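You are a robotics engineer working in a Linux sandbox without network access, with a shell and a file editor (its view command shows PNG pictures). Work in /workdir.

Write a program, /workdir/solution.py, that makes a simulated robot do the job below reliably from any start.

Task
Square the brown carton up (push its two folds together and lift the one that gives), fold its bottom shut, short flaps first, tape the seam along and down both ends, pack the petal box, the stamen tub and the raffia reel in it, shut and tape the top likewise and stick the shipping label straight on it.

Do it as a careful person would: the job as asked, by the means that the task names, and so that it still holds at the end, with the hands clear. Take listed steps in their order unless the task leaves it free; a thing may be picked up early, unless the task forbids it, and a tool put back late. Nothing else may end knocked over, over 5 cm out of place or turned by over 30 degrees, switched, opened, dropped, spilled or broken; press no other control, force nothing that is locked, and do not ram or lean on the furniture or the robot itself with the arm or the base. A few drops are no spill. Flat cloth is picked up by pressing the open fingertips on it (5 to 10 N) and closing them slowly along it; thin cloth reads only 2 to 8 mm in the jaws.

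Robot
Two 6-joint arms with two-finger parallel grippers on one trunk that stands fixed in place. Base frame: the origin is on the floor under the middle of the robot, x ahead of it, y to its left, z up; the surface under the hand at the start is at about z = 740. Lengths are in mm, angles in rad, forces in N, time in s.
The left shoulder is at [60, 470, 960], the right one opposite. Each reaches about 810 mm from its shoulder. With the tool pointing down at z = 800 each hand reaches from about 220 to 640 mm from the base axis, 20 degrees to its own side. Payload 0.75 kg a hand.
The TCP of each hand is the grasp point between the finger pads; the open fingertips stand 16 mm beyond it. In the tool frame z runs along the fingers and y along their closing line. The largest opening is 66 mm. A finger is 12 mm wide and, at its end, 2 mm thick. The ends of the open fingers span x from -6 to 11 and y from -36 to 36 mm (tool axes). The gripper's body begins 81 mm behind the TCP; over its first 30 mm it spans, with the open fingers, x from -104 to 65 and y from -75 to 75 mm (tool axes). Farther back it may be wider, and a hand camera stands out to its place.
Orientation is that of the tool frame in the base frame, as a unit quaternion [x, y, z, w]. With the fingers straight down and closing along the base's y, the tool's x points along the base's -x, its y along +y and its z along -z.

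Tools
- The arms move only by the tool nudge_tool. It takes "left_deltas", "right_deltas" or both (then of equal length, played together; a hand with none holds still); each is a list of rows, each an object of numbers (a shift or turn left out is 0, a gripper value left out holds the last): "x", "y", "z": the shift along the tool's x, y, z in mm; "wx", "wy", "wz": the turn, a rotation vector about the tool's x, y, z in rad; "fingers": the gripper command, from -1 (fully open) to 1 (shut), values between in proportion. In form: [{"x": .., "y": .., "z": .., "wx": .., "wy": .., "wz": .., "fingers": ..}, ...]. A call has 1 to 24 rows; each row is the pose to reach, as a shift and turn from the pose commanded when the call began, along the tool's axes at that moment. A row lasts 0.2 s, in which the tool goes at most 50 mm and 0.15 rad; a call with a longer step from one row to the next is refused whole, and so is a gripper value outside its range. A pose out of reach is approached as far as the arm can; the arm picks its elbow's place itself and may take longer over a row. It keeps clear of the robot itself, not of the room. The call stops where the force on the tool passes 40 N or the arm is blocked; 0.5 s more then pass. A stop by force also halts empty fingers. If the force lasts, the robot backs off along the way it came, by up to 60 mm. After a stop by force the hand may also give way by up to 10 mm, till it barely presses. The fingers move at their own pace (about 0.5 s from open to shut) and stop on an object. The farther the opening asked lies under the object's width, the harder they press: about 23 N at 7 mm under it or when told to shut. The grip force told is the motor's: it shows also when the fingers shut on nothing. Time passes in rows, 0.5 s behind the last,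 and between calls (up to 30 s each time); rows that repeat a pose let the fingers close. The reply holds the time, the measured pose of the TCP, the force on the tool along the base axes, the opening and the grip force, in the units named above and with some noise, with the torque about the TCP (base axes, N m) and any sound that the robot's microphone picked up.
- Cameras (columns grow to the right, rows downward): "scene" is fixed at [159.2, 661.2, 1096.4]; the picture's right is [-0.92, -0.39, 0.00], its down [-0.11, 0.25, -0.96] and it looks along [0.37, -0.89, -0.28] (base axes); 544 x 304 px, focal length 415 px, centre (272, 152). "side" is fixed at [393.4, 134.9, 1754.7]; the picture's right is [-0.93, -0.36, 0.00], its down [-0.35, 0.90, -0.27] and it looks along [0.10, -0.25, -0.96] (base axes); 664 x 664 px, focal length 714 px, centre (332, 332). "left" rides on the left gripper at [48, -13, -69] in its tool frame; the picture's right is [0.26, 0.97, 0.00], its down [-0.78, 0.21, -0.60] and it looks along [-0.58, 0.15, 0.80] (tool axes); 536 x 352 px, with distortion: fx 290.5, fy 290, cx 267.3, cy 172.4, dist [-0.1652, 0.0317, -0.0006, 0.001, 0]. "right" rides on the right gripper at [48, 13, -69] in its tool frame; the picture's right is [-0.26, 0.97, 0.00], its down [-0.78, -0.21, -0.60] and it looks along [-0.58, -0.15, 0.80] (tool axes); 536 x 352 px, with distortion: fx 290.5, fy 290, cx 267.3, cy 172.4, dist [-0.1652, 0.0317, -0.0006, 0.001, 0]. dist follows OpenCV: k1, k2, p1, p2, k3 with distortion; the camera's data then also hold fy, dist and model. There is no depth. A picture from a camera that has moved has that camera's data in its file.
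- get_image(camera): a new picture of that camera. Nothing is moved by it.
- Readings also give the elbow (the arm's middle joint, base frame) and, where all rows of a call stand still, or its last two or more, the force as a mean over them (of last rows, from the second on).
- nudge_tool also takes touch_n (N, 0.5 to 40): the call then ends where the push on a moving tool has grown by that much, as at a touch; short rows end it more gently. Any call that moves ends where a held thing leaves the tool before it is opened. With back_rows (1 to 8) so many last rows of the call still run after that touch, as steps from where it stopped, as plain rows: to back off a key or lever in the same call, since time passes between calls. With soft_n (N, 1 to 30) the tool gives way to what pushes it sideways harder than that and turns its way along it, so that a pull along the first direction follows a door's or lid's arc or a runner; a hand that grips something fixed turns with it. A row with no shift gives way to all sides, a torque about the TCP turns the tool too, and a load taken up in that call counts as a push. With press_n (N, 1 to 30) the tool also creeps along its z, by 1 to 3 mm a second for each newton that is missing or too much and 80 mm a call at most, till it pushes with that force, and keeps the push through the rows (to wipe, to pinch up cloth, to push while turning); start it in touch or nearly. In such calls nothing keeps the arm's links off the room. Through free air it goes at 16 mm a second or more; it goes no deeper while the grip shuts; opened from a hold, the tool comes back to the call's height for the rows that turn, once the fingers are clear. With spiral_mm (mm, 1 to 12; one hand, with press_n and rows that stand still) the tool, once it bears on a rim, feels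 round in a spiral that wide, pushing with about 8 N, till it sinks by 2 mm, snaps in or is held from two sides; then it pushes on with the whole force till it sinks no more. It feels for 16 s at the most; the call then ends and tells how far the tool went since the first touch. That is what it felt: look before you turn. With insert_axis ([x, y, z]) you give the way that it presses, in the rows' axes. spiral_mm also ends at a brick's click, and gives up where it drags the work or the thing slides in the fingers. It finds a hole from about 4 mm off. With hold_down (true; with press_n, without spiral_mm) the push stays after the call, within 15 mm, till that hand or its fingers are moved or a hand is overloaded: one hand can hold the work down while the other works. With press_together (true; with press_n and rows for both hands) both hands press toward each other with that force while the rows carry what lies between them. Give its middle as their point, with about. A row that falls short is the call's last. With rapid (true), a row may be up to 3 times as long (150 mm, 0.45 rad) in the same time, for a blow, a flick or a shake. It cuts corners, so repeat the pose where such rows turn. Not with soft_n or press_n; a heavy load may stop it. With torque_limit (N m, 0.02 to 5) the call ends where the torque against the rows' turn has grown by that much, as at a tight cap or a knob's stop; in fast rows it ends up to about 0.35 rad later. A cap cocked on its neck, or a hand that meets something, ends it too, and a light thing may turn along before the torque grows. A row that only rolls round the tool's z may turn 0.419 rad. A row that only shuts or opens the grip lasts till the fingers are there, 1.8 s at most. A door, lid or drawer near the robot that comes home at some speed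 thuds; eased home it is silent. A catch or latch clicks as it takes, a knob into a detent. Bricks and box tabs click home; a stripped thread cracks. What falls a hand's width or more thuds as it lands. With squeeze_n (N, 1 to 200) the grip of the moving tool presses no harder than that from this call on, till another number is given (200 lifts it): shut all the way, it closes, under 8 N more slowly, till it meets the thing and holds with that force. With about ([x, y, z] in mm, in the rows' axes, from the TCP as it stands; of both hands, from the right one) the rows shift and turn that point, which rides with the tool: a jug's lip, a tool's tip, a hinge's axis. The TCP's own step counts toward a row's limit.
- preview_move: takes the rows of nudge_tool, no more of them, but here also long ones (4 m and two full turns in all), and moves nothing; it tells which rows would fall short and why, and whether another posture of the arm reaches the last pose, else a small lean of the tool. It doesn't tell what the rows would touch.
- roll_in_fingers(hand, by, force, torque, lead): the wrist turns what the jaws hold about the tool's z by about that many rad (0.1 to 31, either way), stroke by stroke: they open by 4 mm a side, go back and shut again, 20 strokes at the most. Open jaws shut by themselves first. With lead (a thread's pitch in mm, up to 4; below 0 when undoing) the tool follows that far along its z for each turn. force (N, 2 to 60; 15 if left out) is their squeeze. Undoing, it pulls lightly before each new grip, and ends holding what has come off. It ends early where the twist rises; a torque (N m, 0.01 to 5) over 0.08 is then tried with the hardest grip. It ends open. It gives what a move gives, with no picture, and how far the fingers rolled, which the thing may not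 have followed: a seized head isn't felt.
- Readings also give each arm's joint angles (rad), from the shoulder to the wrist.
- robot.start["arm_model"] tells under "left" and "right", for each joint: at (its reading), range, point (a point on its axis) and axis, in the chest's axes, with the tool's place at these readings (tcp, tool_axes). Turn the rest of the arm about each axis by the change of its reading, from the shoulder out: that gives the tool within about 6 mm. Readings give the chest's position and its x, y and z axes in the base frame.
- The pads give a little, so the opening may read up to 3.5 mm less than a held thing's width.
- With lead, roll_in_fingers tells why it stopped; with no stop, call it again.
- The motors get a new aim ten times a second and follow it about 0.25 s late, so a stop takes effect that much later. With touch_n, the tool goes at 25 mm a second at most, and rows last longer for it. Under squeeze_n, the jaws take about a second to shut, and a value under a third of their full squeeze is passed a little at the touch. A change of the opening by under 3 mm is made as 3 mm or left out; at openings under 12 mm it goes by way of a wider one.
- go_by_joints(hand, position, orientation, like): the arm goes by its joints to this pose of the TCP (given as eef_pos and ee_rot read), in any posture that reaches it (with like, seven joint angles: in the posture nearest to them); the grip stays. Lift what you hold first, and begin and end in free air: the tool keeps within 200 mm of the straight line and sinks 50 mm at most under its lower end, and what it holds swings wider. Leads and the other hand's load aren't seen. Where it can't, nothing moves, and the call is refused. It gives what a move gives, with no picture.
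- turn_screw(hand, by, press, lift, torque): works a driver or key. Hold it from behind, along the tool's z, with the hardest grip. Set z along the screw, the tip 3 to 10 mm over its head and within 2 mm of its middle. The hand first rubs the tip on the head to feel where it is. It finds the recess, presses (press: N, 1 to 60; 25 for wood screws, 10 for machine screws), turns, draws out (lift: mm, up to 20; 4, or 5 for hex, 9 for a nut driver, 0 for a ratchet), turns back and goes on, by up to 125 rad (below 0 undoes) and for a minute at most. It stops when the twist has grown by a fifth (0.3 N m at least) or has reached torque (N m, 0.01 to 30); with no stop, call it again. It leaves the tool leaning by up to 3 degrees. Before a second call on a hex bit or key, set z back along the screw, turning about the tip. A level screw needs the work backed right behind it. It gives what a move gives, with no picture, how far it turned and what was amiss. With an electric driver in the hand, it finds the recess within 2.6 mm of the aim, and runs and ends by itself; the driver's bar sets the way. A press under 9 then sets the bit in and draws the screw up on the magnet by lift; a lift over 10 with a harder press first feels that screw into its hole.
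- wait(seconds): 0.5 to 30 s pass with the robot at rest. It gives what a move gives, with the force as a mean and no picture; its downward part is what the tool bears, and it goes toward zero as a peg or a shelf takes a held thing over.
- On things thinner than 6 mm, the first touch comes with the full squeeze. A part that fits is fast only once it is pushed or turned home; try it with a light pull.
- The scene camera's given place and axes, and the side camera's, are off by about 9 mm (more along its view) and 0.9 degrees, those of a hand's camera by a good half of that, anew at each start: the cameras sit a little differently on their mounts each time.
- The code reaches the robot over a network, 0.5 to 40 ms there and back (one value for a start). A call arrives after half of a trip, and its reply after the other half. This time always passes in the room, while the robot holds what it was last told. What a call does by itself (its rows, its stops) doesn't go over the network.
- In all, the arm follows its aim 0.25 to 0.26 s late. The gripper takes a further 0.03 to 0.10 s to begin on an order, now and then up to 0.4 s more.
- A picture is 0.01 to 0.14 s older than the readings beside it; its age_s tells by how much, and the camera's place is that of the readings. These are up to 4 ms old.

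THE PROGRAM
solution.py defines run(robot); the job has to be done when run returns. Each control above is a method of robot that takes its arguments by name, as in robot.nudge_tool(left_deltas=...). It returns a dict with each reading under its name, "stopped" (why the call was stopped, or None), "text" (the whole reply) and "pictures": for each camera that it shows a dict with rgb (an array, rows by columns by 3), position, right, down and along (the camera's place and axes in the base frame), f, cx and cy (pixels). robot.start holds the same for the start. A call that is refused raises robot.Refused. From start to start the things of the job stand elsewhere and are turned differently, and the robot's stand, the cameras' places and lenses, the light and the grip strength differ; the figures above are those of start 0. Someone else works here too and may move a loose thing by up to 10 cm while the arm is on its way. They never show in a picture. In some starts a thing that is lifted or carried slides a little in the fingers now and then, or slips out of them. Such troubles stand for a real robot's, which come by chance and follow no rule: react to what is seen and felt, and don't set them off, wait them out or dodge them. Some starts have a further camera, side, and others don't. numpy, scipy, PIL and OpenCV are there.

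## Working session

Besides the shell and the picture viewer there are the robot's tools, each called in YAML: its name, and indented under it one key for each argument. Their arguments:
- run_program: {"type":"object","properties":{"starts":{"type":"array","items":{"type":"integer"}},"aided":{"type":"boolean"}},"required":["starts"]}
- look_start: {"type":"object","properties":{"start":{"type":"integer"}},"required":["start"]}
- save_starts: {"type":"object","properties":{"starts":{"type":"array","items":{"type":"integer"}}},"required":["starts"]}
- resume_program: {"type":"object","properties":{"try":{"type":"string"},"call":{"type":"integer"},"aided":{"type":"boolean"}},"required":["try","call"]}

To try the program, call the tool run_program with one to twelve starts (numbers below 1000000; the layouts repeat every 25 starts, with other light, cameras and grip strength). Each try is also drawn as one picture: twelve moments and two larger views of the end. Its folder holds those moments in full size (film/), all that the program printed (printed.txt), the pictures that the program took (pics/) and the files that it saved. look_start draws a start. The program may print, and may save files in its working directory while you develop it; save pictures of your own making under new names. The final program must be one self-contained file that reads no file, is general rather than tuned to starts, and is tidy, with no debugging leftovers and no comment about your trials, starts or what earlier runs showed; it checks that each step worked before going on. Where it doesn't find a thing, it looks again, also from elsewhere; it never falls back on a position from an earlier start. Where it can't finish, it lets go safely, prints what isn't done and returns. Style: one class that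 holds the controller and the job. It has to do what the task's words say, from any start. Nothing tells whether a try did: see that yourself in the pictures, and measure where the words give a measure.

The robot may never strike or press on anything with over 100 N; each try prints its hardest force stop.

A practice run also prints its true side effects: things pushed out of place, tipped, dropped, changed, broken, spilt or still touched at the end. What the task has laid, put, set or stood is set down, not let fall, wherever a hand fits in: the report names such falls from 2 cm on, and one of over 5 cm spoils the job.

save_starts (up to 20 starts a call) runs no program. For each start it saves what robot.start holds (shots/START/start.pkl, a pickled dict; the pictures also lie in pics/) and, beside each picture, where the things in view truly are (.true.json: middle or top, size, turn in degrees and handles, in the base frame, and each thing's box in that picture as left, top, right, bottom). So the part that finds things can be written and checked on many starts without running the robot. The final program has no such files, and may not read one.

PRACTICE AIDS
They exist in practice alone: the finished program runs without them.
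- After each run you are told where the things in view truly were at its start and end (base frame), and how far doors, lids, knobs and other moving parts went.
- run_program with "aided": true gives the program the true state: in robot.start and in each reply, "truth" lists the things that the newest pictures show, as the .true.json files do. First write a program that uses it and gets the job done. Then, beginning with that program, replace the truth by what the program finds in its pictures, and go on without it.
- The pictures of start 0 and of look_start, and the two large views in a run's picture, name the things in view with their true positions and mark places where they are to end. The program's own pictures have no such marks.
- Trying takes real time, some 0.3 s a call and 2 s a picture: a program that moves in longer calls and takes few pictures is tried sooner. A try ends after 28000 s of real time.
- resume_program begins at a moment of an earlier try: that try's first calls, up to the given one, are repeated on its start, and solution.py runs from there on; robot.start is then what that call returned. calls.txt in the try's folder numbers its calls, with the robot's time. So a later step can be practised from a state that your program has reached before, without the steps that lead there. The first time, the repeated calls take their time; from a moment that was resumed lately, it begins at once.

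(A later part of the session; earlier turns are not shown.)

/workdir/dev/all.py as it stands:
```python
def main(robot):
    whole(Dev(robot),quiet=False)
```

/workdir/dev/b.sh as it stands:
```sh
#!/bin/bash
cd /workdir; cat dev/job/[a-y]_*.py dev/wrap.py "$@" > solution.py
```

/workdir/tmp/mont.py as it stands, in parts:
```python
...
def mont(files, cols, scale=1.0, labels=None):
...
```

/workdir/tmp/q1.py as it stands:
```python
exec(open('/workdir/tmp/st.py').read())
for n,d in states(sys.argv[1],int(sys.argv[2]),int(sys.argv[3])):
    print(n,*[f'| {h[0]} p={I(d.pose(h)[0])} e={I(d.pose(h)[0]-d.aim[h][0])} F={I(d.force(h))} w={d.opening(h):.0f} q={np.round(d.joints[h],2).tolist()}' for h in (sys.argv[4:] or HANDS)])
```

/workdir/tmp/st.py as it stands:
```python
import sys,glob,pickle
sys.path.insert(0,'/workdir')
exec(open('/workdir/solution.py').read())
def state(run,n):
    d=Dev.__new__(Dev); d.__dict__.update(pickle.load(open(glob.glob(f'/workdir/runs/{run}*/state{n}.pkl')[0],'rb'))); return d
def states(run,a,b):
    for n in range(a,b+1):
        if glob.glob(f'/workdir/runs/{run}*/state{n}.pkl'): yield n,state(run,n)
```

View /workdir/tmp/a.png

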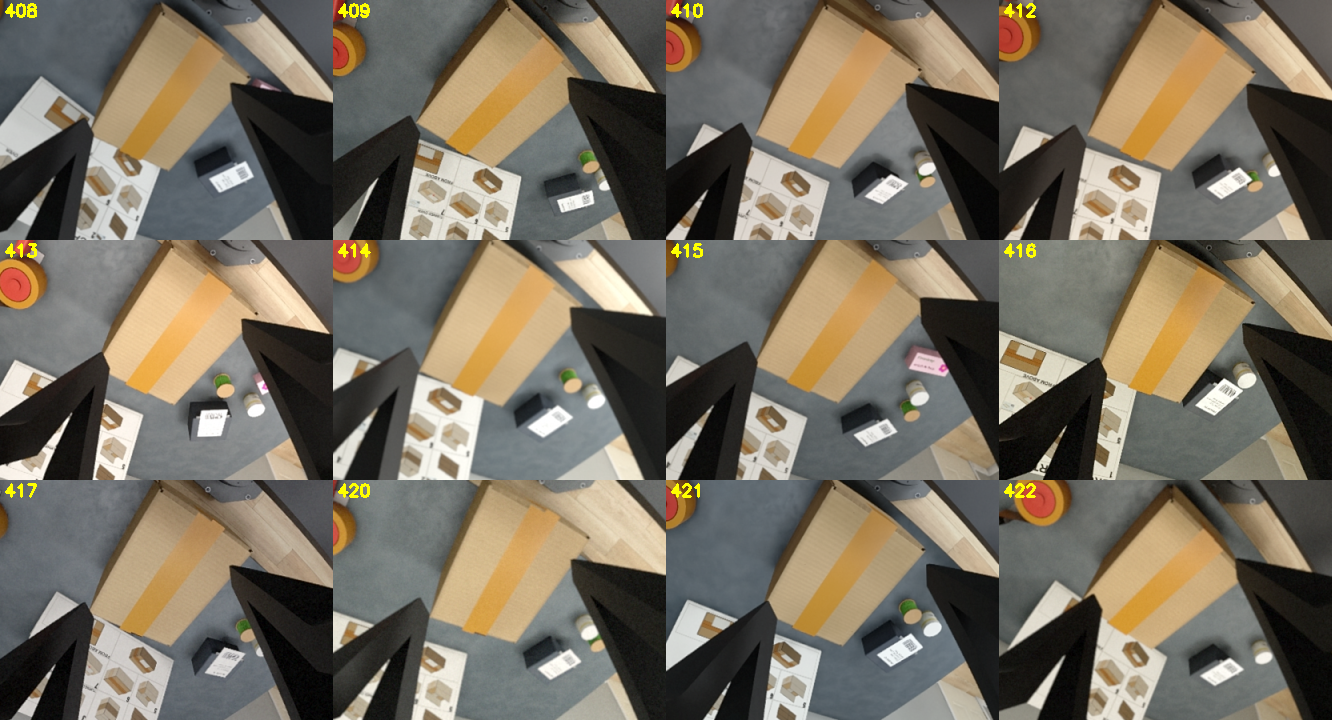

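View /workdir/tmp/b.png

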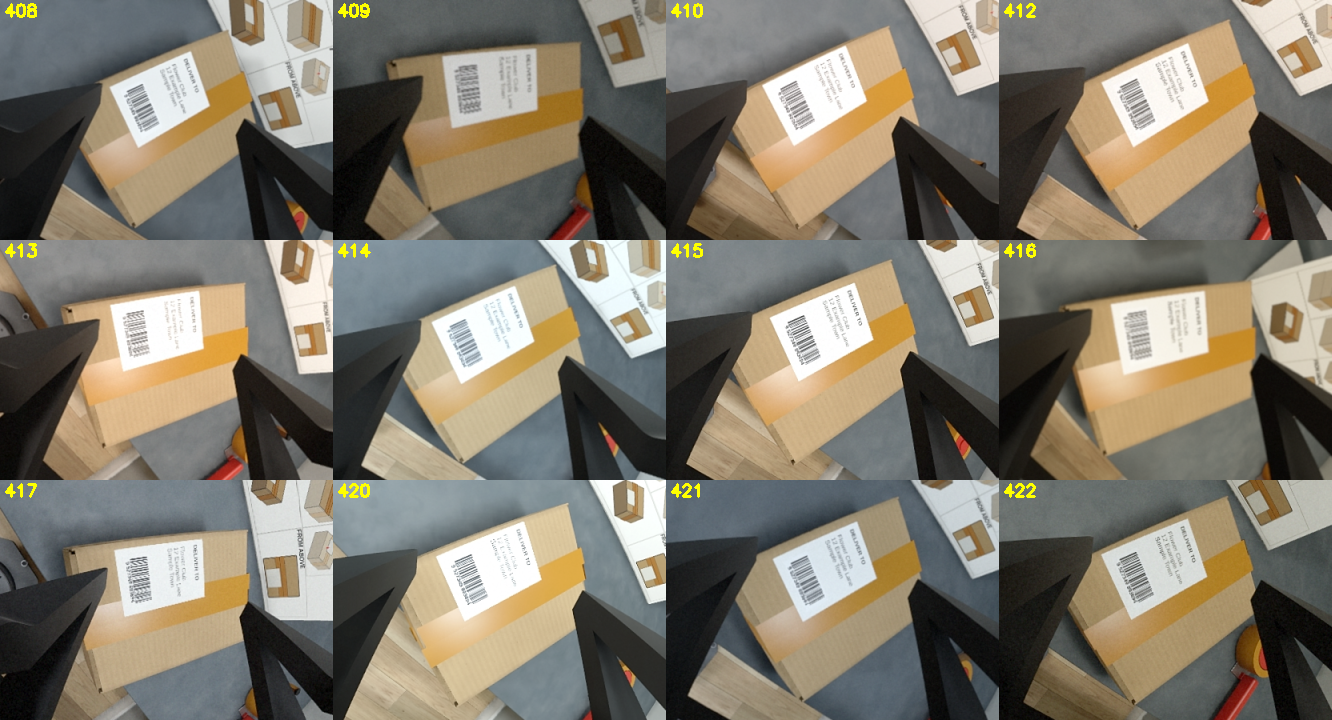

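```bash
cd /workdir; bash dev/b.sh dev/all.py; python3 tmp/q1.py 133_start306 176 187 | sed -E 's/ w=[0-9]+ q=\[[^]]*\]//g'; python3 tmp/q1.py 133_start319 155 161 | sed -E 's/ w=[0-9]+ q=\[[^]]*\]//g';  python3 tmp/q1.py 133_start319 190 198 | sed -E 's/ w=[0-9]+ q=\[[^]]*\]//g'; cp tmp/clean_v1.py solution.py; python3 - <<'E'
import sys,glob,cv2,numpy as np
sys.path.insert(0,'/workdir/tmp'); from mont import mont
A=[];L=[]
for d in sorted(glob.glob('/workdir/runs/134_start*')):
    im=cv2.imread(d+'/film.png'); A.append(im[760:960,150:480]); L.append(d[-3:])
cv2.imwrite('/workdir/tmp/a.png',mont(A,4,1,L))
E
```

```text
176 | l p=449,-44,932 e=2,0,5 F=-9,9,0 | r p=570,-481,937 e=0,-1,3 F=-12,2,0
177 | l p=451,-45,778 e=3,0,6 F=-7,8,3 | r p=571,-479,783 e=1,-2,4 F=2,0,3
178 | l p=452,-53,765 e=3,-1,7 F=-8,9,2 | r p=569,-472,770 e=0,-1,4 F=3,-1,2
179 | l p=448,-54,760 e=-1,-2,2 F=-2,3,3 | r p=568,-470,764 e=0,1,-2 F=-12,2,1
180 | l p=449,-51,758 e=-1,1,-1 F=-5,5,2 | r p=568,-471,763 e=0,0,-3 F=9,-1,-2
181 | l p=448,-51,756 e=-1,1,-3 F=3,-2,1 | r p=567,-472,763 e=-1,-1,-3 F=8,-1,-4
182 | l p=450,-50,756 e=1,2,-2 F=-3,3,-1 | r p=568,-472,766 e=0,0,1 F=10,-2,-4
183 | l p=451,-51,752 e=1,3,-2 F=-8,9,5 | r p=568,-471,764 e=0,-1,1 F=10,-3,-3
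184 | l p=451,-51,751 e=1,4,-2 F=-9,13,8 | r p=567,-459,764 e=0,8,1 F=10,-5,-3
185 | l p=451,-52,752 e=1,4,-2 F=-13,20,9 | r p=567,-458,766 e=0,9,2 F=13,-12,0
186 | l p=451,-52,751 e=1,4,-3 F=-6,18,7 | r p=566,-458,765 e=-1,9,1 F=13,-16,0
187 | l p=451,-52,751 e=1,4,-2 F=-10,24,8 | r p=567,-458,766 e=-1,10,2 F=12,-20,0
155 | l p=387,-30,757 e=0,0,-1 F=4,-4,-2 | r p=382,-467,765 e=-1,0,0 F=1,-1,-4
156 | l p=386,-27,754 e=-1,3,-4 F=6,-8,-4 | r p=385,-468,766 e=2,-1,1 F=-2,0,-3
157 | l p=388,-29,755 e=1,3,1 F=-8,12,10 | r p=387,-467,766 e=4,-2,3 F=0,0,2
158 | l p=388,-29,754 e=1,5,0 F=-6,11,11 | r p=388,-459,767 e=5,5,3 F=3,-2,2
159 | l p=389,-32,754 e=2,2,1 F=-6,16,10 | r p=387,-458,766 e=4,5,3 F=0,-7,2
160 | l p=389,-32,754 e=2,2,1 F=-4,21,8 | r p=387,-457,766 e=4,6,2 F=3,-16,2
161 | l p=389,-32,755 e=2,2,1 F=-5,31,9 | r p=387,-457,766 e=4,6,2 F=1,-22,3
190 | l p=389,5,754 e=2,2,1 F=-5,30,9 | r p=384,-420,763 e=-1,6,-1 F=2,-20,2
191 | l p=389,3,754 e=2,1,1 F=-5,35,8 | r p=385,-422,763 e=-1,4,-1 F=2,-24,3
192 | l p=388,1,755 e=1,-1,1 F=1,25,6 | r p=385,-423,770 e=0,3,0 F=2,-22,-5
193 | l p=389,0,755 e=2,-2,2 F=6,24,12 | r p=386,-423,776 e=1,3,1 F=2,-23,-4
194 | l p=388,1,754 e=1,-1,1 F=5,22,8 | r p=386,-422,784 e=0,4,3 F=1,-21,-2
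195 | l p=388,0,755 e=1,-2,1 F=4,23,5 | r p=386,-420,792 e=0,4,3 F=3,-26,0
196 | l p=387,0,755 e=0,-2,1 F=5,22,3 | r p=385,-419,801 e=0,3,3 F=1,-23,0
197 | l p=387,0,754 e=0,-3,1 F=7,14,5 | r p=386,-417,812 e=0,3,4 F=-1,-19,0
198 | l p=387,-1,755 e=0,-4,1 F=7,12,4 | r p=388,-413,823 e=2,3,4 F=-4,-17,0
```

View /workdir/tmp/a.png

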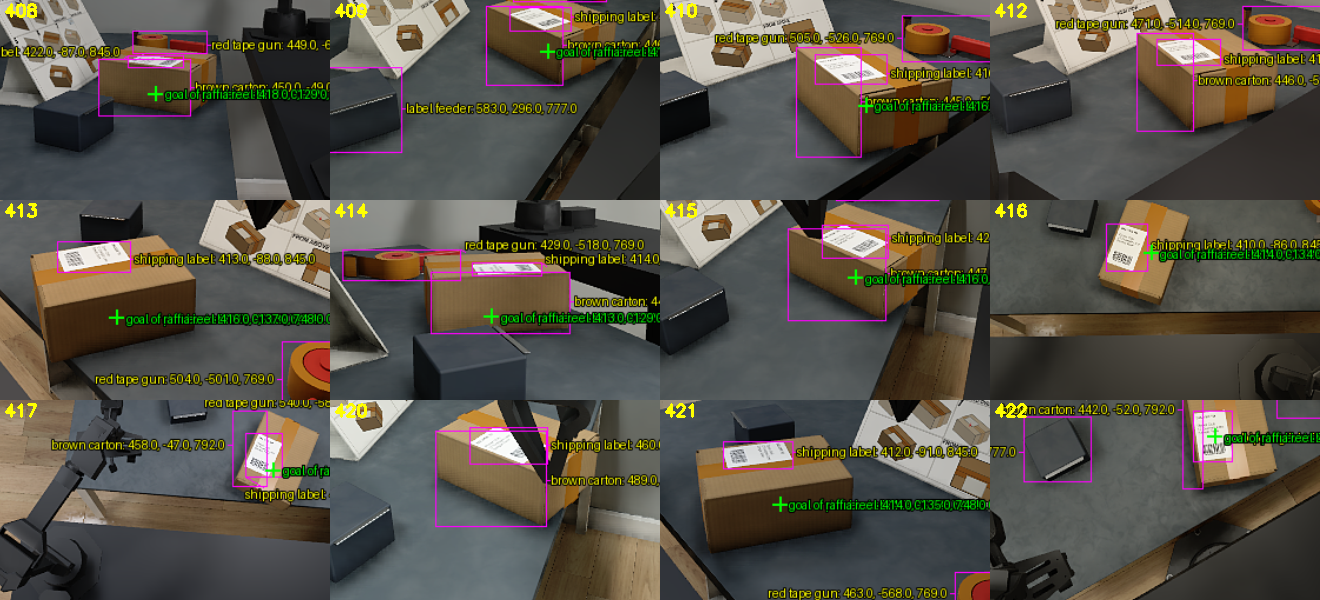

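```bash
cd /workdir; cmp solution.py tmp/clean_v1.py && echo same; wc solution.py; ls runs | tail -15
```

```text
same
  2053  13415 107051 solution.py
133_start318
133_start319
133_start323
134_start408
134_start409
134_start410
134_start412
134_start413
134_start414
134_start415
134_start416
134_start417
134_start420
134_start421
134_start422
```

```bash
cd /workdir; sed -n 1,520p solution.py
```

```text
"""Squares a flat carton, shuts and tapes its bottom, packs it, shuts and tapes its top and labels it."""
import collections
import contextlib
import functools
import itertools
import re

import cv2
import numpy as np
from scipy.spatial.transform import Rotation

HANDS, OTHER = ('left', 'right'), {'left': 'right', 'right': 'left'}
OPEN, SHUT = -1.0, 1.0
FIRM, GENTLE = 200.0, 15.0
TABLE = 740.0


# ---------------------------------------------------------------- geometry (mm, degrees)

def vec(*values):
    return np.array(values, float)


def unit(v):
    return np.asarray(v, float) / np.linalg.norm(v)


def sin(degrees):
    return np.sin(np.radians(degrees))


def cos(degrees):
    return np.cos(np.radians(degrees))


def wrap(degrees, period=360.0):
    return (degrees + period / 2) % period - period / 2


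def heading(v):
    return np.degrees(np.arctan2(v[1], v[0]))


def rx(a):
    c, s = cos(a), sin(a)
    return np.array([[1, 0, 0], [0, c, -s], [0, s, c]])


def ry(a):
    c, s = cos(a), sin(a)
    return np.array([[c, 0, s], [0, 1, 0], [-s, 0, c]])


def rz(a):
    c, s = cos(a), sin(a)
    return np.array([[c, -s, 0], [s, c, 0], [0, 0, 1]])


def rotvec(R):
    return Rotation.from_matrix(R).as_rotvec()


def rotmat(w):
    return Rotation.from_rotvec(w).as_matrix()


def frame(z, x):
    """The frame with this z axis whose x axis is nearest to x."""
    z = unit(z)
    x = unit(np.asarray(x, float) - z * np.dot(x, z))
    return np.column_stack([x, np.cross(z, x), z])


UP = vec(0, 0, 1)
DOWN = frame(-UP, [-1, 0, 0])


def by_tip(place, R, side=0.0):
    """The pose that has the fingers' end, `side` mm along their closing line, at a place."""
    return place - R @ vec(0, side, 16), R


def tool(azimuth, tilt, roll=0.0):
    """Fingers leaning from straight down toward an azimuth, camera underneath, then rolled."""
    return rz(azimuth) @ ry(-tilt) @ DOWN @ rz(roll)


def jaws(opening):
    """The gripper command for an opening."""
    return 1 - opening / 33


# ---------------------------------------------------------------- the arms (joint angles in rad)

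SHOULDER = {'left': vec(60, 470, 960), 'right': vec(60, -470, 960)}
MIRROR = {'left': -1.0, 'right': 1.0}
UPPER_ARM, FOREARM, HAND_LENGTH = vec(59.55, 0, 300), 300.0, 199.7
REACH = 585.0
LOWEST = vec(-3.054, -1.815, 0.035, -3.054, -1.8326, -3.054)
HIGHEST = vec(3.054, 1.2217, 3.1067, 3.054, 2.199, 3.054)
FRICTION_BAND = vec(4, 16, 8, 2, 3, 1.5) * 1e-3
STIFFNESS = vec(165, 320, 350, 90, 170, 15) * 1e3
SAG_PER_TORQUE = vec(0, 3.6, 1.9, 15, 13, 0) * 1e-6
FLANGE = ry(90)
CAMERA_PLACE = {'left': vec(48, -13, -69), 'right': vec(48, 13, -69)}
CAMERA_AXES = {'left': frame([-0.5767, 0.1545, 0.8022], [0.2588, 0.9659, 0]),
               'right': frame([-0.5767, -0.1545, 0.8022], [-0.2588, 0.9659, 0])}


def chain(hand, q):
    """The TCP, the tool's axes, and a point and the direction of each joint's axis."""
    m, a = MIRROR[hand], np.degrees(q)
    waist = rz(m * a[0])
    upper = waist @ ry(a[1])
    fore = upper @ ry(a[2] - 90)
    rolled = fore @ rx(m * a[3])
    R = rolled @ ry(a[4]) @ rx(m * a[5]) @ FLANGE
    shoulder = SHOULDER[hand]
    elbow = shoulder + upper @ UPPER_ARM
    wrist = elbow + FOREARM * fore[:, 0]
    points = np.array([shoulder, shoulder, elbow, wrist, wrist, wrist])
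    axes = np.array([m * UP, waist[:, 1], waist[:, 1], m * fore[:, 0], rolled[:, 1], m * R[:, 2]])
    return wrist + HAND_LENGTH * R[:, 2], R, points, axes


def forward(hand, q):
    return chain(hand, q)[:2]


def inverse(hand, p, R, near):
    """The joint angles for a pose in the wrist posture nearest to `near`; None if the arm is too short."""
    m, d = MIRROR[hand], p - HAND_LENGTH * R[:, 2] - SHOULDER[hand]
    reach, upper = np.linalg.norm(d), np.linalg.norm(UPPER_ARM)
    if not 50 < reach < upper + FOREARM:
        return None
    waist, rise = np.arctan2(d[1], d[0]), np.arctan2(d[2], np.hypot(d[0], d[1]))
    at_shoulder = np.arccos((upper ** 2 + reach ** 2 - FOREARM ** 2) / (2 * upper * reach))
    at_wrist = np.arccos((FOREARM ** 2 + reach ** 2 - upper ** 2) / (2 * FOREARM * reach))
    shoulder = np.pi / 2 - rise - at_shoulder - np.arctan2(UPPER_ARM[0], UPPER_ARM[2])
    pitch = at_wrist - rise
    M = (rz(np.degrees(waist)) @ ry(np.degrees(pitch))).T @ R @ FLANGE.T
    postures = [vec(m * waist, shoulder, pitch + np.pi / 2 - shoulder, m * np.arctan2(s * M[1, 0], -s * M[2, 0]),
                    s * np.arccos(np.clip(M[0, 0], -1, 1)), m * np.arctan2(s * M[0, 1], s * M[0, 2])) for s in (1, -1)]
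    return min(postures, key=lambda q: np.abs(q - near).sum())


def droop(hand, q, push):
    """How far the soft joints rest from their command under the arm's weight while the TCP exerts `push`."""
    p, R, points, axes = chain(hand, q)
    shoulder, elbow, wrist = points[1:4]
    weights = [(7.8, (shoulder + elbow) / 2, 2), (7.4, (elbow + wrist) / 2, 3), (7.8, wrist + 90 * R[:, 2], 6)]
    own = sum((np.cross(at - points, -weight * UP) * axes).sum(1) * (np.arange(6) < joints)
              for weight, at, joints in weights)
    return own * SAG_PER_TORQUE - (np.cross(p - points, push) * axes).sum(1) / STIFFNESS


# ---------------------------------------------------------------- the things, as lists of convex solids

LENGTH, WIDTH, CARD = 240.0, 170.0, 3.7
FLAP, SLOT = 86.0, 3.3
HINGE = (50.7, 47.0)
SIDE, END = (WIDTH + CARD) / 2, (LENGTH + CARD) / 2
CUBE = np.array([[x, y, z] for x in (-.5, .5) for y in (-.5, .5) for z in (-.5, .5)])


def carton_plates(corner, flaps):
    """The carton's plates about its middle: long walls along x, the tube along z, `corner` degrees between the walls.

    `flaps` holds how far the flaps are folded in, at the +z end and then the -z end, for the sides -y, +x, +y, -x.
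    """
    long, short = vec(LENGTH, 0, 0), WIDTH * vec(cos(corner), sin(corner), 0)
    plates = []
    for side, (edge, middle) in enumerate([(long, -short / 2), (short, long / 2), (-long, short / 2), (-short, -long / 2)]):
        along = unit(edge)
        out, hinge = vec(along[1], -along[0], 0), HINGE[side % 2]
        middle = middle + out * CARD / 2
        plates.append(middle + CUBE @ np.array([edge, CARD * out, 2 * hinge * UP]))
        for end, angle in ((1, flaps[side]), (-1, flaps[4 + side])):
            way, normal = end * cos(angle) * UP - sin(angle) * out, end * sin(angle) * UP + cos(angle) * out
            plates.append(middle + end * hinge * UP + FLAP / 2 * way
                          + CUBE @ np.array([edge - 2 * SLOT * along, CARD * normal, FLAP * way]))
    return np.array(plates)


def lying_pose(x, y, yaw, corner):
    """The middle and axes of the tube lying on a long wall, given that wall's middle; +z is the carton's bottom."""
    axes = rz(yaw) @ np.array([[0, 0, -1], [-1, 0, 0], [0, 1, 0]])
    return vec(x, y, TABLE + CARD) + axes @ vec(cos(corner), sin(corner), 0) * WIDTH / 2, axes


def lying_solids(lying):
    middle, axes = lying_pose(*lying)
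    return middle + carton_plates(lying[3], np.zeros(8)) @ axes.T


def drum(x, y, radius, low, high):
    return np.array([[x + radius * cos(a), y + radius * sin(a), z] for a in range(0, 360, 15) for z in (low, high)])


def block(low, high):
    """A box with as many vertices as a drum."""
    return np.tile(np.add(low, high) / 2 + CUBE * np.subtract(high, low), (6, 1))


def placed(solids, x, y, yaw):
    return vec(x, y, TABLE) + np.asarray(solids) @ rz(yaw).T


# ---------------------------------------------------------------- pictures

FOCAL, CANVAS, BLOOM, CELL = 290.0, (620, 400), 0.6, 4.0
CENTRE, GRID = vec(*CANVAS) / 2, np.mgrid[:CANVAS[0]:4, :CANVAS[1]:4].T
FINGERS = ([(0, 108), (222, 102), (228, 140), (100, 400), (0, 400)], [(388, 158), (425, 152), (620, 255), (620, 400), (420, 400)])


def project(camera, points):
    place, axes = camera
    local = (points - place) @ axes
    return CENTRE + FOCAL * local[..., :2] / np.maximum(local[..., 2:], 15.0)


def unproject(camera, pixels, height):
    """Where the rays through these pixels meet a level plane."""
    place, axes = camera
    pixels = np.asarray(pixels, float)
    rays = np.concatenate([(pixels - CENTRE) / FOCAL, np.ones_like(pixels[..., :1])], -1) @ axes.T
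    return place + rays * (height - place[2]) / np.minimum(rays[..., 2:], -1e-3)


def sample(image, pixels):
    grid = pixels.astype(np.float32).reshape(len(pixels), -1, 2)
    return cv2.remap(image, grid[..., 0], grid[..., 1], cv2.INTER_LINEAR).reshape(pixels.shape[:-1])


def silhouette(camera, solids, shrink=4):
    cover = np.zeros((CANVAS[1] // shrink, CANVAS[0] // shrink), np.uint8)
    for pixels in np.round(project(camera, solids) * 16 / shrink).astype(np.int32):
        cv2.fillConvexPoly(cover, cv2.convexHull(pixels), 1, shift=4)
    return cover > 0


def outline(camera, solids, spacing=7.0):
    """Points on the solids' joint outline: two vertex numbers, the share between them, and the outward normal."""
    corners = project(camera, solids).astype(np.float32)
    cover, marks = np.zeros(CANVAS[::-1], np.uint8), []
    for k, pixels in enumerate(corners):
        hull = cv2.convexHull(pixels, returnPoints=False)[:, 0]
        cv2.fillConvexPoly(cover, np.round(pixels[hull] * 16).astype(np.int32), 1, shift=4)
        for i, j in zip(hull, np.roll(hull, -1)):
            step = pixels[j] - pixels[i]
            count = min(int(np.hypot(*step) / spacing + 0.6), 80)
            if count:
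                normal = vec(step[1], -step[0]) / np.hypot(*step)
                marks += [(k * len(pixels) + i, k * len(pixels) + j, (n + 0.5) / count, *normal) for n in range(count)]
    marks = np.array(marks).reshape(-1, 5)
    if not len(marks):
        return marks
    beyond = locate(camera, solids, marks) + 2.0 * marks[:, 3:]
    return marks[sample(cover.astype(np.float32), beyond[:, None])[:, 0] < 0.5]


def locate(camera, solids, marks):
    vertices, share = solids.reshape(-1, 3), marks[:, 2:3]
    return project(camera, (1 - share) * vertices[marks[:, 0].astype(int)] + share * vertices[marks[:, 1].astype(int)])


def find_edges(inside, clear, pixels, normals, reach):
    """How far along each normal the nearest step out of `inside` lies; nan where there is none in clear view."""
    steps = np.arange(-reach - 4, reach + 5)
    line = pixels[:, None] + steps[:, None] * normals[:, None]
    level, usable = sample(inside, line), sample(clear, line) > 0.99
    n = 2 * reach + 1
    before, after = level[:, 4:n + 4], level[:, 5:n + 5]
    found = ((before >= 0.5) & (after < 0.5) & (level[:, 2:n + 2] > 0.6) & (level[:, 7:n + 7] < 0.4)
             & usable[:, 2:n + 2] & usable[:, 5:n + 5] & usable[:, 8:n + 8])
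    offsets = np.where(found, steps[4:n + 4] + (before - 0.5) / np.maximum(before - after, 1e-3) - BLOOM, np.inf)
    nearest = offsets[np.arange(len(pixels)), np.abs(offsets).argmin(1)]
    return np.where(np.isfinite(nearest), nearest, np.nan)


# ---------------------------------------------------------------- the controller and the job

# Joint offsets, shoulder shift, camera shift and camera turn: how far each may be off.
ERROR_SPREAD = np.r_[vec(25, 10, 10, 60, 50, 50) * 1e-3, [10.0] * 3, [5.0] * 3, [0.009] * 3]
# Camera places and spins that show those errors best.
SURVEY = {'right': [(420, -210, 1060, 10), (210, -160, 1060, 20), (230, -210, 1100, -80), (500, -500, 1050, -110),
                    (270, -420, 1040, -100), (260, -480, 1020, 90), (350, -30, 1050, -170), (530, -160, 1060, 180)],
          'left': [(220, -20, 1030, -30), (350, -70, 1060, 170), (500, 180, 1030, -110), (220, 60, 1020, 20),
                   (210, 60, 1090, 50), (470, 30, 1050, 60), (540, 140, 1080, 150), (250, 190, 1270, 120)]}
PARK = {'left': vec(300, 330, 1110), 'right': vec(300, -540, 1110)}
USUAL = vec(0, 0, 1, 0, 1, 0)
SEAM, TURNED = -20.0, 65.0
PLATFORM = np.array([(0, 0, 0, 185, 600, 0, TABLE + 95)])
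FOLD_REACH, CLEAR_HEIGHT = 670.0, 1030.0
LONG_FLAP, SHORT_FLAP = {'right': 4, 'left': 6}, {1: 5, -1: 7}
# In the frame of the lying tape gun: from the table under its roll, x toward the roller.
GUN_GRIP, ROLLER, ROLLER_RADIUS, GUN_WEIGHT = vec(-92, -27.3, 27), vec(98, -61, 31), 11.5, 4.5
GUN = np.array([drum(0, 0, 53, 7, 54), block((-198, -37, 16), (-62, -17.5, 46)),
                block((-1, -59, 7), (1, 59, 54)) @ rz(29).T + (65, -17, 0), drum(*ROLLER[:2], ROLLER_RADIUS, 7, 54)])
HANDLE_END = vec(-146, -27.3, 31)
# How a fallen gun may rest, by its roll about the handle: its pitch, and what its grey plate leaves to be seen.
GUN_RESTS = {0: (0, GUN), 180: (0, np.array([np.maximum(GUN[0], (-53, 8, 0)), np.minimum(GUN[1], (-88, 0, 54))])),
             -90: (-21, GUN), 90: (-7, GUN)}
# Upright prisms round the gun and the label feeder: place, turn, half length, half width, rounding and height.
FIXTURES = {'tape gun': [(0, 0, 0, 0, 0, 53, 58), (-130, -27, 0, 68, 10, 0, 46), (78, -20, 20, 18, 52, 0, 54)],
            'label': [(14, 0, 0, 72, 60, 0, 76)]}
GUN_IN_HAND = frame([-cos(55), 0, -sin(55)], [-sin(55), 0, cos(55)])
# A thing's colour and solids, the upright prism round it (half length, half width, rounding, height) and the grip's height.
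Form = collections.namedtuple('Form', 'colour solids prism grip')
THINGS = {'raffia reel': Form('card', np.array([drum(0, 0, 24, 0, 3), drum(0, 0, 19, 3, 48), drum(0, 0, 24, 48, 51)]), (0, 0, 24, 51), 39),
          'stamen tub': Form('white', np.array([drum(0, 0, 26.5, 0, 58)]), (0, 0, 26.5, 58), 41),
          'petal box': Form('pink', np.array([block((-60, -26, 0), (60, 26, 40))]), (60, 26, 0, 40), 28),
          'label': Form('white', np.array([block((-57, -38, 74.5), (57, 38, 75.5))]), (57, 38, 0, 75), None),
          'tape gun': Form('warm', GUN, (0, 0, 53, 54), None)}
TOPPLED = {name: Form(colour, (solids - height / 2 * UP) @ ry(90).T + radius * UP, (height / 2, radius, 0, 2 * radius), radius + 3)
           for name, (colour, solids, (_, _, radius, height), grip) in THINGS.items() if radius and grip}
GOODS = ('raffia reel', 'stamen tub', 'petal box')
# Where each of the goods goes: along the seam, across it, and the right hand's azimuth and tilts.
SLOTS = {'raffia reel': (75, 33, 48, (33,)), 'stamen tub': (74, -33, -42, (34,)), 'petal box': (-22, 0, 0, (8, 16, 0))}
LABEL_PLACE = vec(-15, 42, CARD / 2)
LEFT_TILTS = (15, 30, 0, 45, -20)
SCANS = {'left': [(-60, 170), (-60, 370), (80, 370), (80, 190)], 'right': [(0, -330), (0, -480), (110, -400)]}
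HAND_BALLS = np.array([(x, side * y, z, radius) for side in (-1, 1) for x, y, z, radius in (
    (2, 35, 10, 7), (0, 38, -10, 9), (-2, 43, -35, 14), (-4, 48, -60, 19), (-2, 56, -92, 24), (-2, 20, -92, 24), (47, 13, -80, 25))]
    + [(-45, 0, -103, 26), (-82, 0, -103, 28), (0, 0, -130, 34), (0, 0, -170, 34), (0, 0, -205, 34)], float)
BOX_VIEWS = {'left': [vec(-150, 190, 360), vec(10, 320, 270)], 'right': [vec(-140, -130, 370), vec(30, -300, 280)]}


class CartonPacker:
    """Holds the arms' controller, the vision and the steps of the job."""

    def __init__(self, robot):
        self.robot = robot
        self.reading = dict(robot.start)
        self.error = {hand: np.zeros(15) for hand in HANDS}
        self.slack = {hand: np.zeros(6) for hand in HANDS}
        self.push = {hand: np.zeros(3) for hand in HANDS}
        self.grip = {hand: OPEN for hand in HANDS}
        self.table_tone = {hand: vec(-0.07, 0.0) for hand in HANDS}
        self.joints, self.aim, self.command, self.pinch, self.things = {}, {}, {}, {}, {}
        self.loose, self.forms, self.handled, self.edge = list(GOODS), dict(THINGS), set(), 0.0
        self.lying, self.box, self.rim = np.zeros(4), None, TABLE + FLAP + 2 * HINGE[0]
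        self.middle = self.work = self.flip_place = self.gun = self.hold = self.gun_home = None
        self.gun_at_home, self.ripped = True, False
        self.anchor(*HANDS)

    # ------------------------------------------------------------ moving

    def call(self, name, **arguments):
        """Calls a control of the robot; a stop sets both arms' commands to where they are."""
        try:
            reply = getattr(self.robot, name)(**arguments)
        except self.robot.Refused as why:
            raise RuntimeError(f'the robot refused a move ({why})') from why
        self.reading.update(reply)
        if reply['stopped']:
            self.command = {hand: forward(hand, self.read_joints(hand)) for hand in HANDS}
        self.ripped |= bool(re.search(r'^heard.*rip', reply['text'], re.MULTILINE))
        return reply

    def read_joints(self, hand):
        return np.delete(np.asarray(self.reading[hand + '_joint angles'], float), 2)

    def place_of(self, hand, q):
        p, R = forward(hand, q)
        return p + self.error[hand][6:9], R

    def pose(self, hand):
        """Where the tool truly is."""
        return self.place_of(hand, self.read_joints(hand) + self.error[hand][:6])

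    def lag(self, hand):
        """How far a hand stays above its aim."""
        return self.pose(hand)[0][2] - self.aim[hand][0][2]

    def force(self, hand):
        return np.asarray(self.reading[hand + '_wrist_force'], float)

    def opening(self, hand):
        return self.reading[hand + '_gripper_width']

    def holds(self, hand, thinnest=15.0):
        return self.grip[hand] == SHUT and self.opening(hand) > thinnest

    def tape_ran(self):
        """Whether tape has been heard to leave its roll since this was last asked."""
        ripped, self.ripped = self.ripped, False
        return ripped

    def solve(self, hand, p, R, near=None, margin=0.01):
        """The true joint angles for a pose; None if it is out of reach."""
        q = inverse(hand, p - self.error[hand][6:9], R, self.joints[hand] if near is None else near)
        if q is not None:
            read = q - self.error[hand][:6]
            if (read > LOWEST + margin).all() and (read < HIGHEST - margin).all():
                return q
        return None

    def ease(self, hand, poses, near):
        """How far (rad) a way through poses keeps from the joints' limits, a straight wrist and the robot's own body."""
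        least, q = np.inf, near
        for (p0, R0, *_), (p1, R1, *_) in zip(poses, poses[1:] or poses):
            for share in np.linspace(0, 1, 6):
                p, R = p0 + share * (p1 - p0), R0 @ rotmat(share * rotvec(R0.T @ R1))
                before, q = q, self.solve(hand, p, R, q)
                if q is None or (least < np.inf and np.abs(q - before).max() > 1.5):
                    return -1.0
                wrist = p - HAND_LENGTH * R[:, 2]
                least = min(least, (q - LOWEST).min(), (HIGHEST - q).min(), abs(q[4]), q[2] - 0.35,
                            max(wrist[0] - 50, abs(wrist[1]) - 100) / 150)
        return least

    def easiest(self, hand, ways, enough=0.4):
        """The first of several ways that the arm follows with ease, else the best, and the posture to begin it in."""
        best = (0.0, None, None)
        for way in ways:
            for near in (USUAL, USUAL * vec(1, 1, 1, 1, -1, 1) + vec(0, 0, 0, 1, 0, -1), USUAL * vec(1, 1, 1, 1, -1, 1) - vec(0, 0, 0, 1, 0, -1)):
                ease = min(self.ease(hand, way, near), enough)
                if ease > best[0]:
                    best = ease, way, self.solve(hand, *way[0][:2], near)
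                if ease == enough:
                    return best[1:]
        if best[1] is None:
            raise RuntimeError(f'a place is out of the {hand} arm\'s reach')
        return best[1:]

    def order(self, hand, q, slack):
        """The joint command under which the arm comes to rest at the true angles q."""
        asked = q - self.error[hand][:6] + FRICTION_BAND * slack - droop(hand, q, self.push[hand])
        return np.clip(asked, LOWEST + 0.003, HIGHEST - 0.003)

    def anchor(self, *hands):
        """Takes the measured pose of a hand in free air as its aim, which clears any drift."""
        for hand in hands:
            self.joints[hand] = self.read_joints(hand) + self.error[hand][:6]
            self.aim[hand] = self.pose(hand)
            self.command[hand] = forward(hand, self.order(hand, self.joints[hand], self.slack[hand]))

    def detour(self, hand, goal):
        """Joint stations to a goal; the arm rears on its way if the hand would pass close over something."""
        start, prisms = self.joints[hand], self.prisms()

        def room(q):
            p, R = self.place_of(hand, q)
            load = [(*(p + 15 * R[:, 2]), 35)] * self.holds(hand)
            return self.room(np.vstack([self.arm_balls(hand, p, R), *load]), prisms)

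        enough = min(30, room(start) - 3, room(goal) - 3)
        for rear in (0, 0.15, 0.3, 0.45):
            middle = (start + goal) / 2 - vec(0, rear, 0, 0, 0, 0)
            if min(map(room, np.r_[np.linspace(start, middle, 7), np.linspace(middle, goal, 7)])) >= enough:
                break
        return [middle, goal] if rear else [goal]

    def travel(self, hand, p, R, near=USUAL):
        """Goes through free air by the joints."""
        goal = self.solve(hand, p, R, near)
        if goal is None:
            raise RuntimeError(f'a place is out of the {hand} arm\'s reach')
        for q in self.detour(hand, goal):
            slack = np.clip((q - self.joints[hand]) / 0.004, -1, 1)
            asked = self.order(hand, q, slack)
            place, axes = forward(hand, asked)
            reply = self.call('go_by_joints', hand=hand, position=place.tolist(), like=np.insert(asked, 2, 0).tolist(),
                              orientation=Rotation.from_matrix(axes).as_quat().tolist())
            self.joints[hand], self.aim[hand], self.command[hand], self.slack[hand] = q, self.place_of(hand, q), (place, axes), slack
            self.check_stop(reply, hand)

    @staticmethod
    def within_reach(hand, p, R):
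        """A pose in free air, drawn toward the shoulder as far as it takes to keep the elbow bent."""
        out = p - HAND_LENGTH * R[:, 2] - SHOULDER[hand]
        excess = np.hypot(*out[:2]) - np.sqrt(max(REACH ** 2 - out[2] ** 2, 0))
        return p - max(excess, 0) * unit(out * (1, 1, 0)), R

    def hover(self, hand, p, R, height):
        """Travels to a height over a pose."""
        self.travel(hand, *self.within_reach(hand, vec(*p[:2], height), R))

    def park(self, *hands):
        for hand in hands:
            self.travel(hand, PARK[hand], DOWN)

    def stations(self, hand, state, goal, count):
        """The states of one arm, row by row, on its way to a waypoint: place, axes and grip."""
        (p0, R0), (p, R, grip) = state['aim'], goal
        for k in range(1, count + 1):
            aim = p0 + (p - p0) * k / count, R0 @ rotmat(rotvec(R0.T @ R) * k / count)
            q = self.solve(hand, *aim, state['joints'])
            if q is None:
                raise RuntimeError(f'a place is out of the {hand} arm\'s reach')
            slack = np.clip(state['slack'] + (q - state['joints']) / 0.004, -1, 1)
            state = dict(aim=aim, joints=q, slack=slack, grip=grip, command=forward(hand, self.order(hand, q, slack)))
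            yield state

    def rows(self, ways, step, turn):
        """Cuts the hands' waypoints, which they pass together, into rows that hold both arms' states."""
        rows = [{hand: {key: getattr(self, key)[hand] for key in ('aim', 'joints', 'slack', 'grip', 'command')} for hand in HANDS}]
        for index in range(max(map(len, ways.values()))):
            goals, count = {}, 1.0
            for hand, way in ways.items():
                state = rows[-1][hand]
                goal, kept = way[index] if index < len(way) else (), (*state['aim'], state['grip'])
                goals[hand] = p, R, _ = [old if new is None else new for new, old in zip((*goal, None, None, None), kept)]
                count = max(count, np.linalg.norm(p - kept[0]) / step, np.degrees(np.linalg.norm(rotvec(kept[1].T @ R))) / turn)
            stations = [self.stations(hand, rows[-1][hand], goals[hand], int(np.ceil(count - 1e-9))) for hand in ways]
            rows += [{**rows[0], **dict(zip(ways, states))} for states in zip(*stations)]
        return rows[1:]

    def paced(self, rows):
        """Splits the rows that are longer than the robot accepts."""
        last = dict(self.command)
        for row in rows:
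            jumps = {hand: (row[hand]['command'][0] - p, rotvec(R.T @ row[hand]['command'][1])) for hand, (p, R) in last.items()}
            parts = 1 + int(max(max(np.linalg.norm(d) / 49, np.linalg.norm(w) / 0.148) for d, w in jumps.values()))
            for _ in range(parts):
                last = {hand: (p + jumps[hand][0] / parts, R @ rotmat(jumps[hand][1] / parts)) for hand, (p, R) in last.items()}
                yield {hand: {**row[hand], 'command': last[hand]} for hand in HANDS}

    def nudge(self, hands, rows, **options):
```

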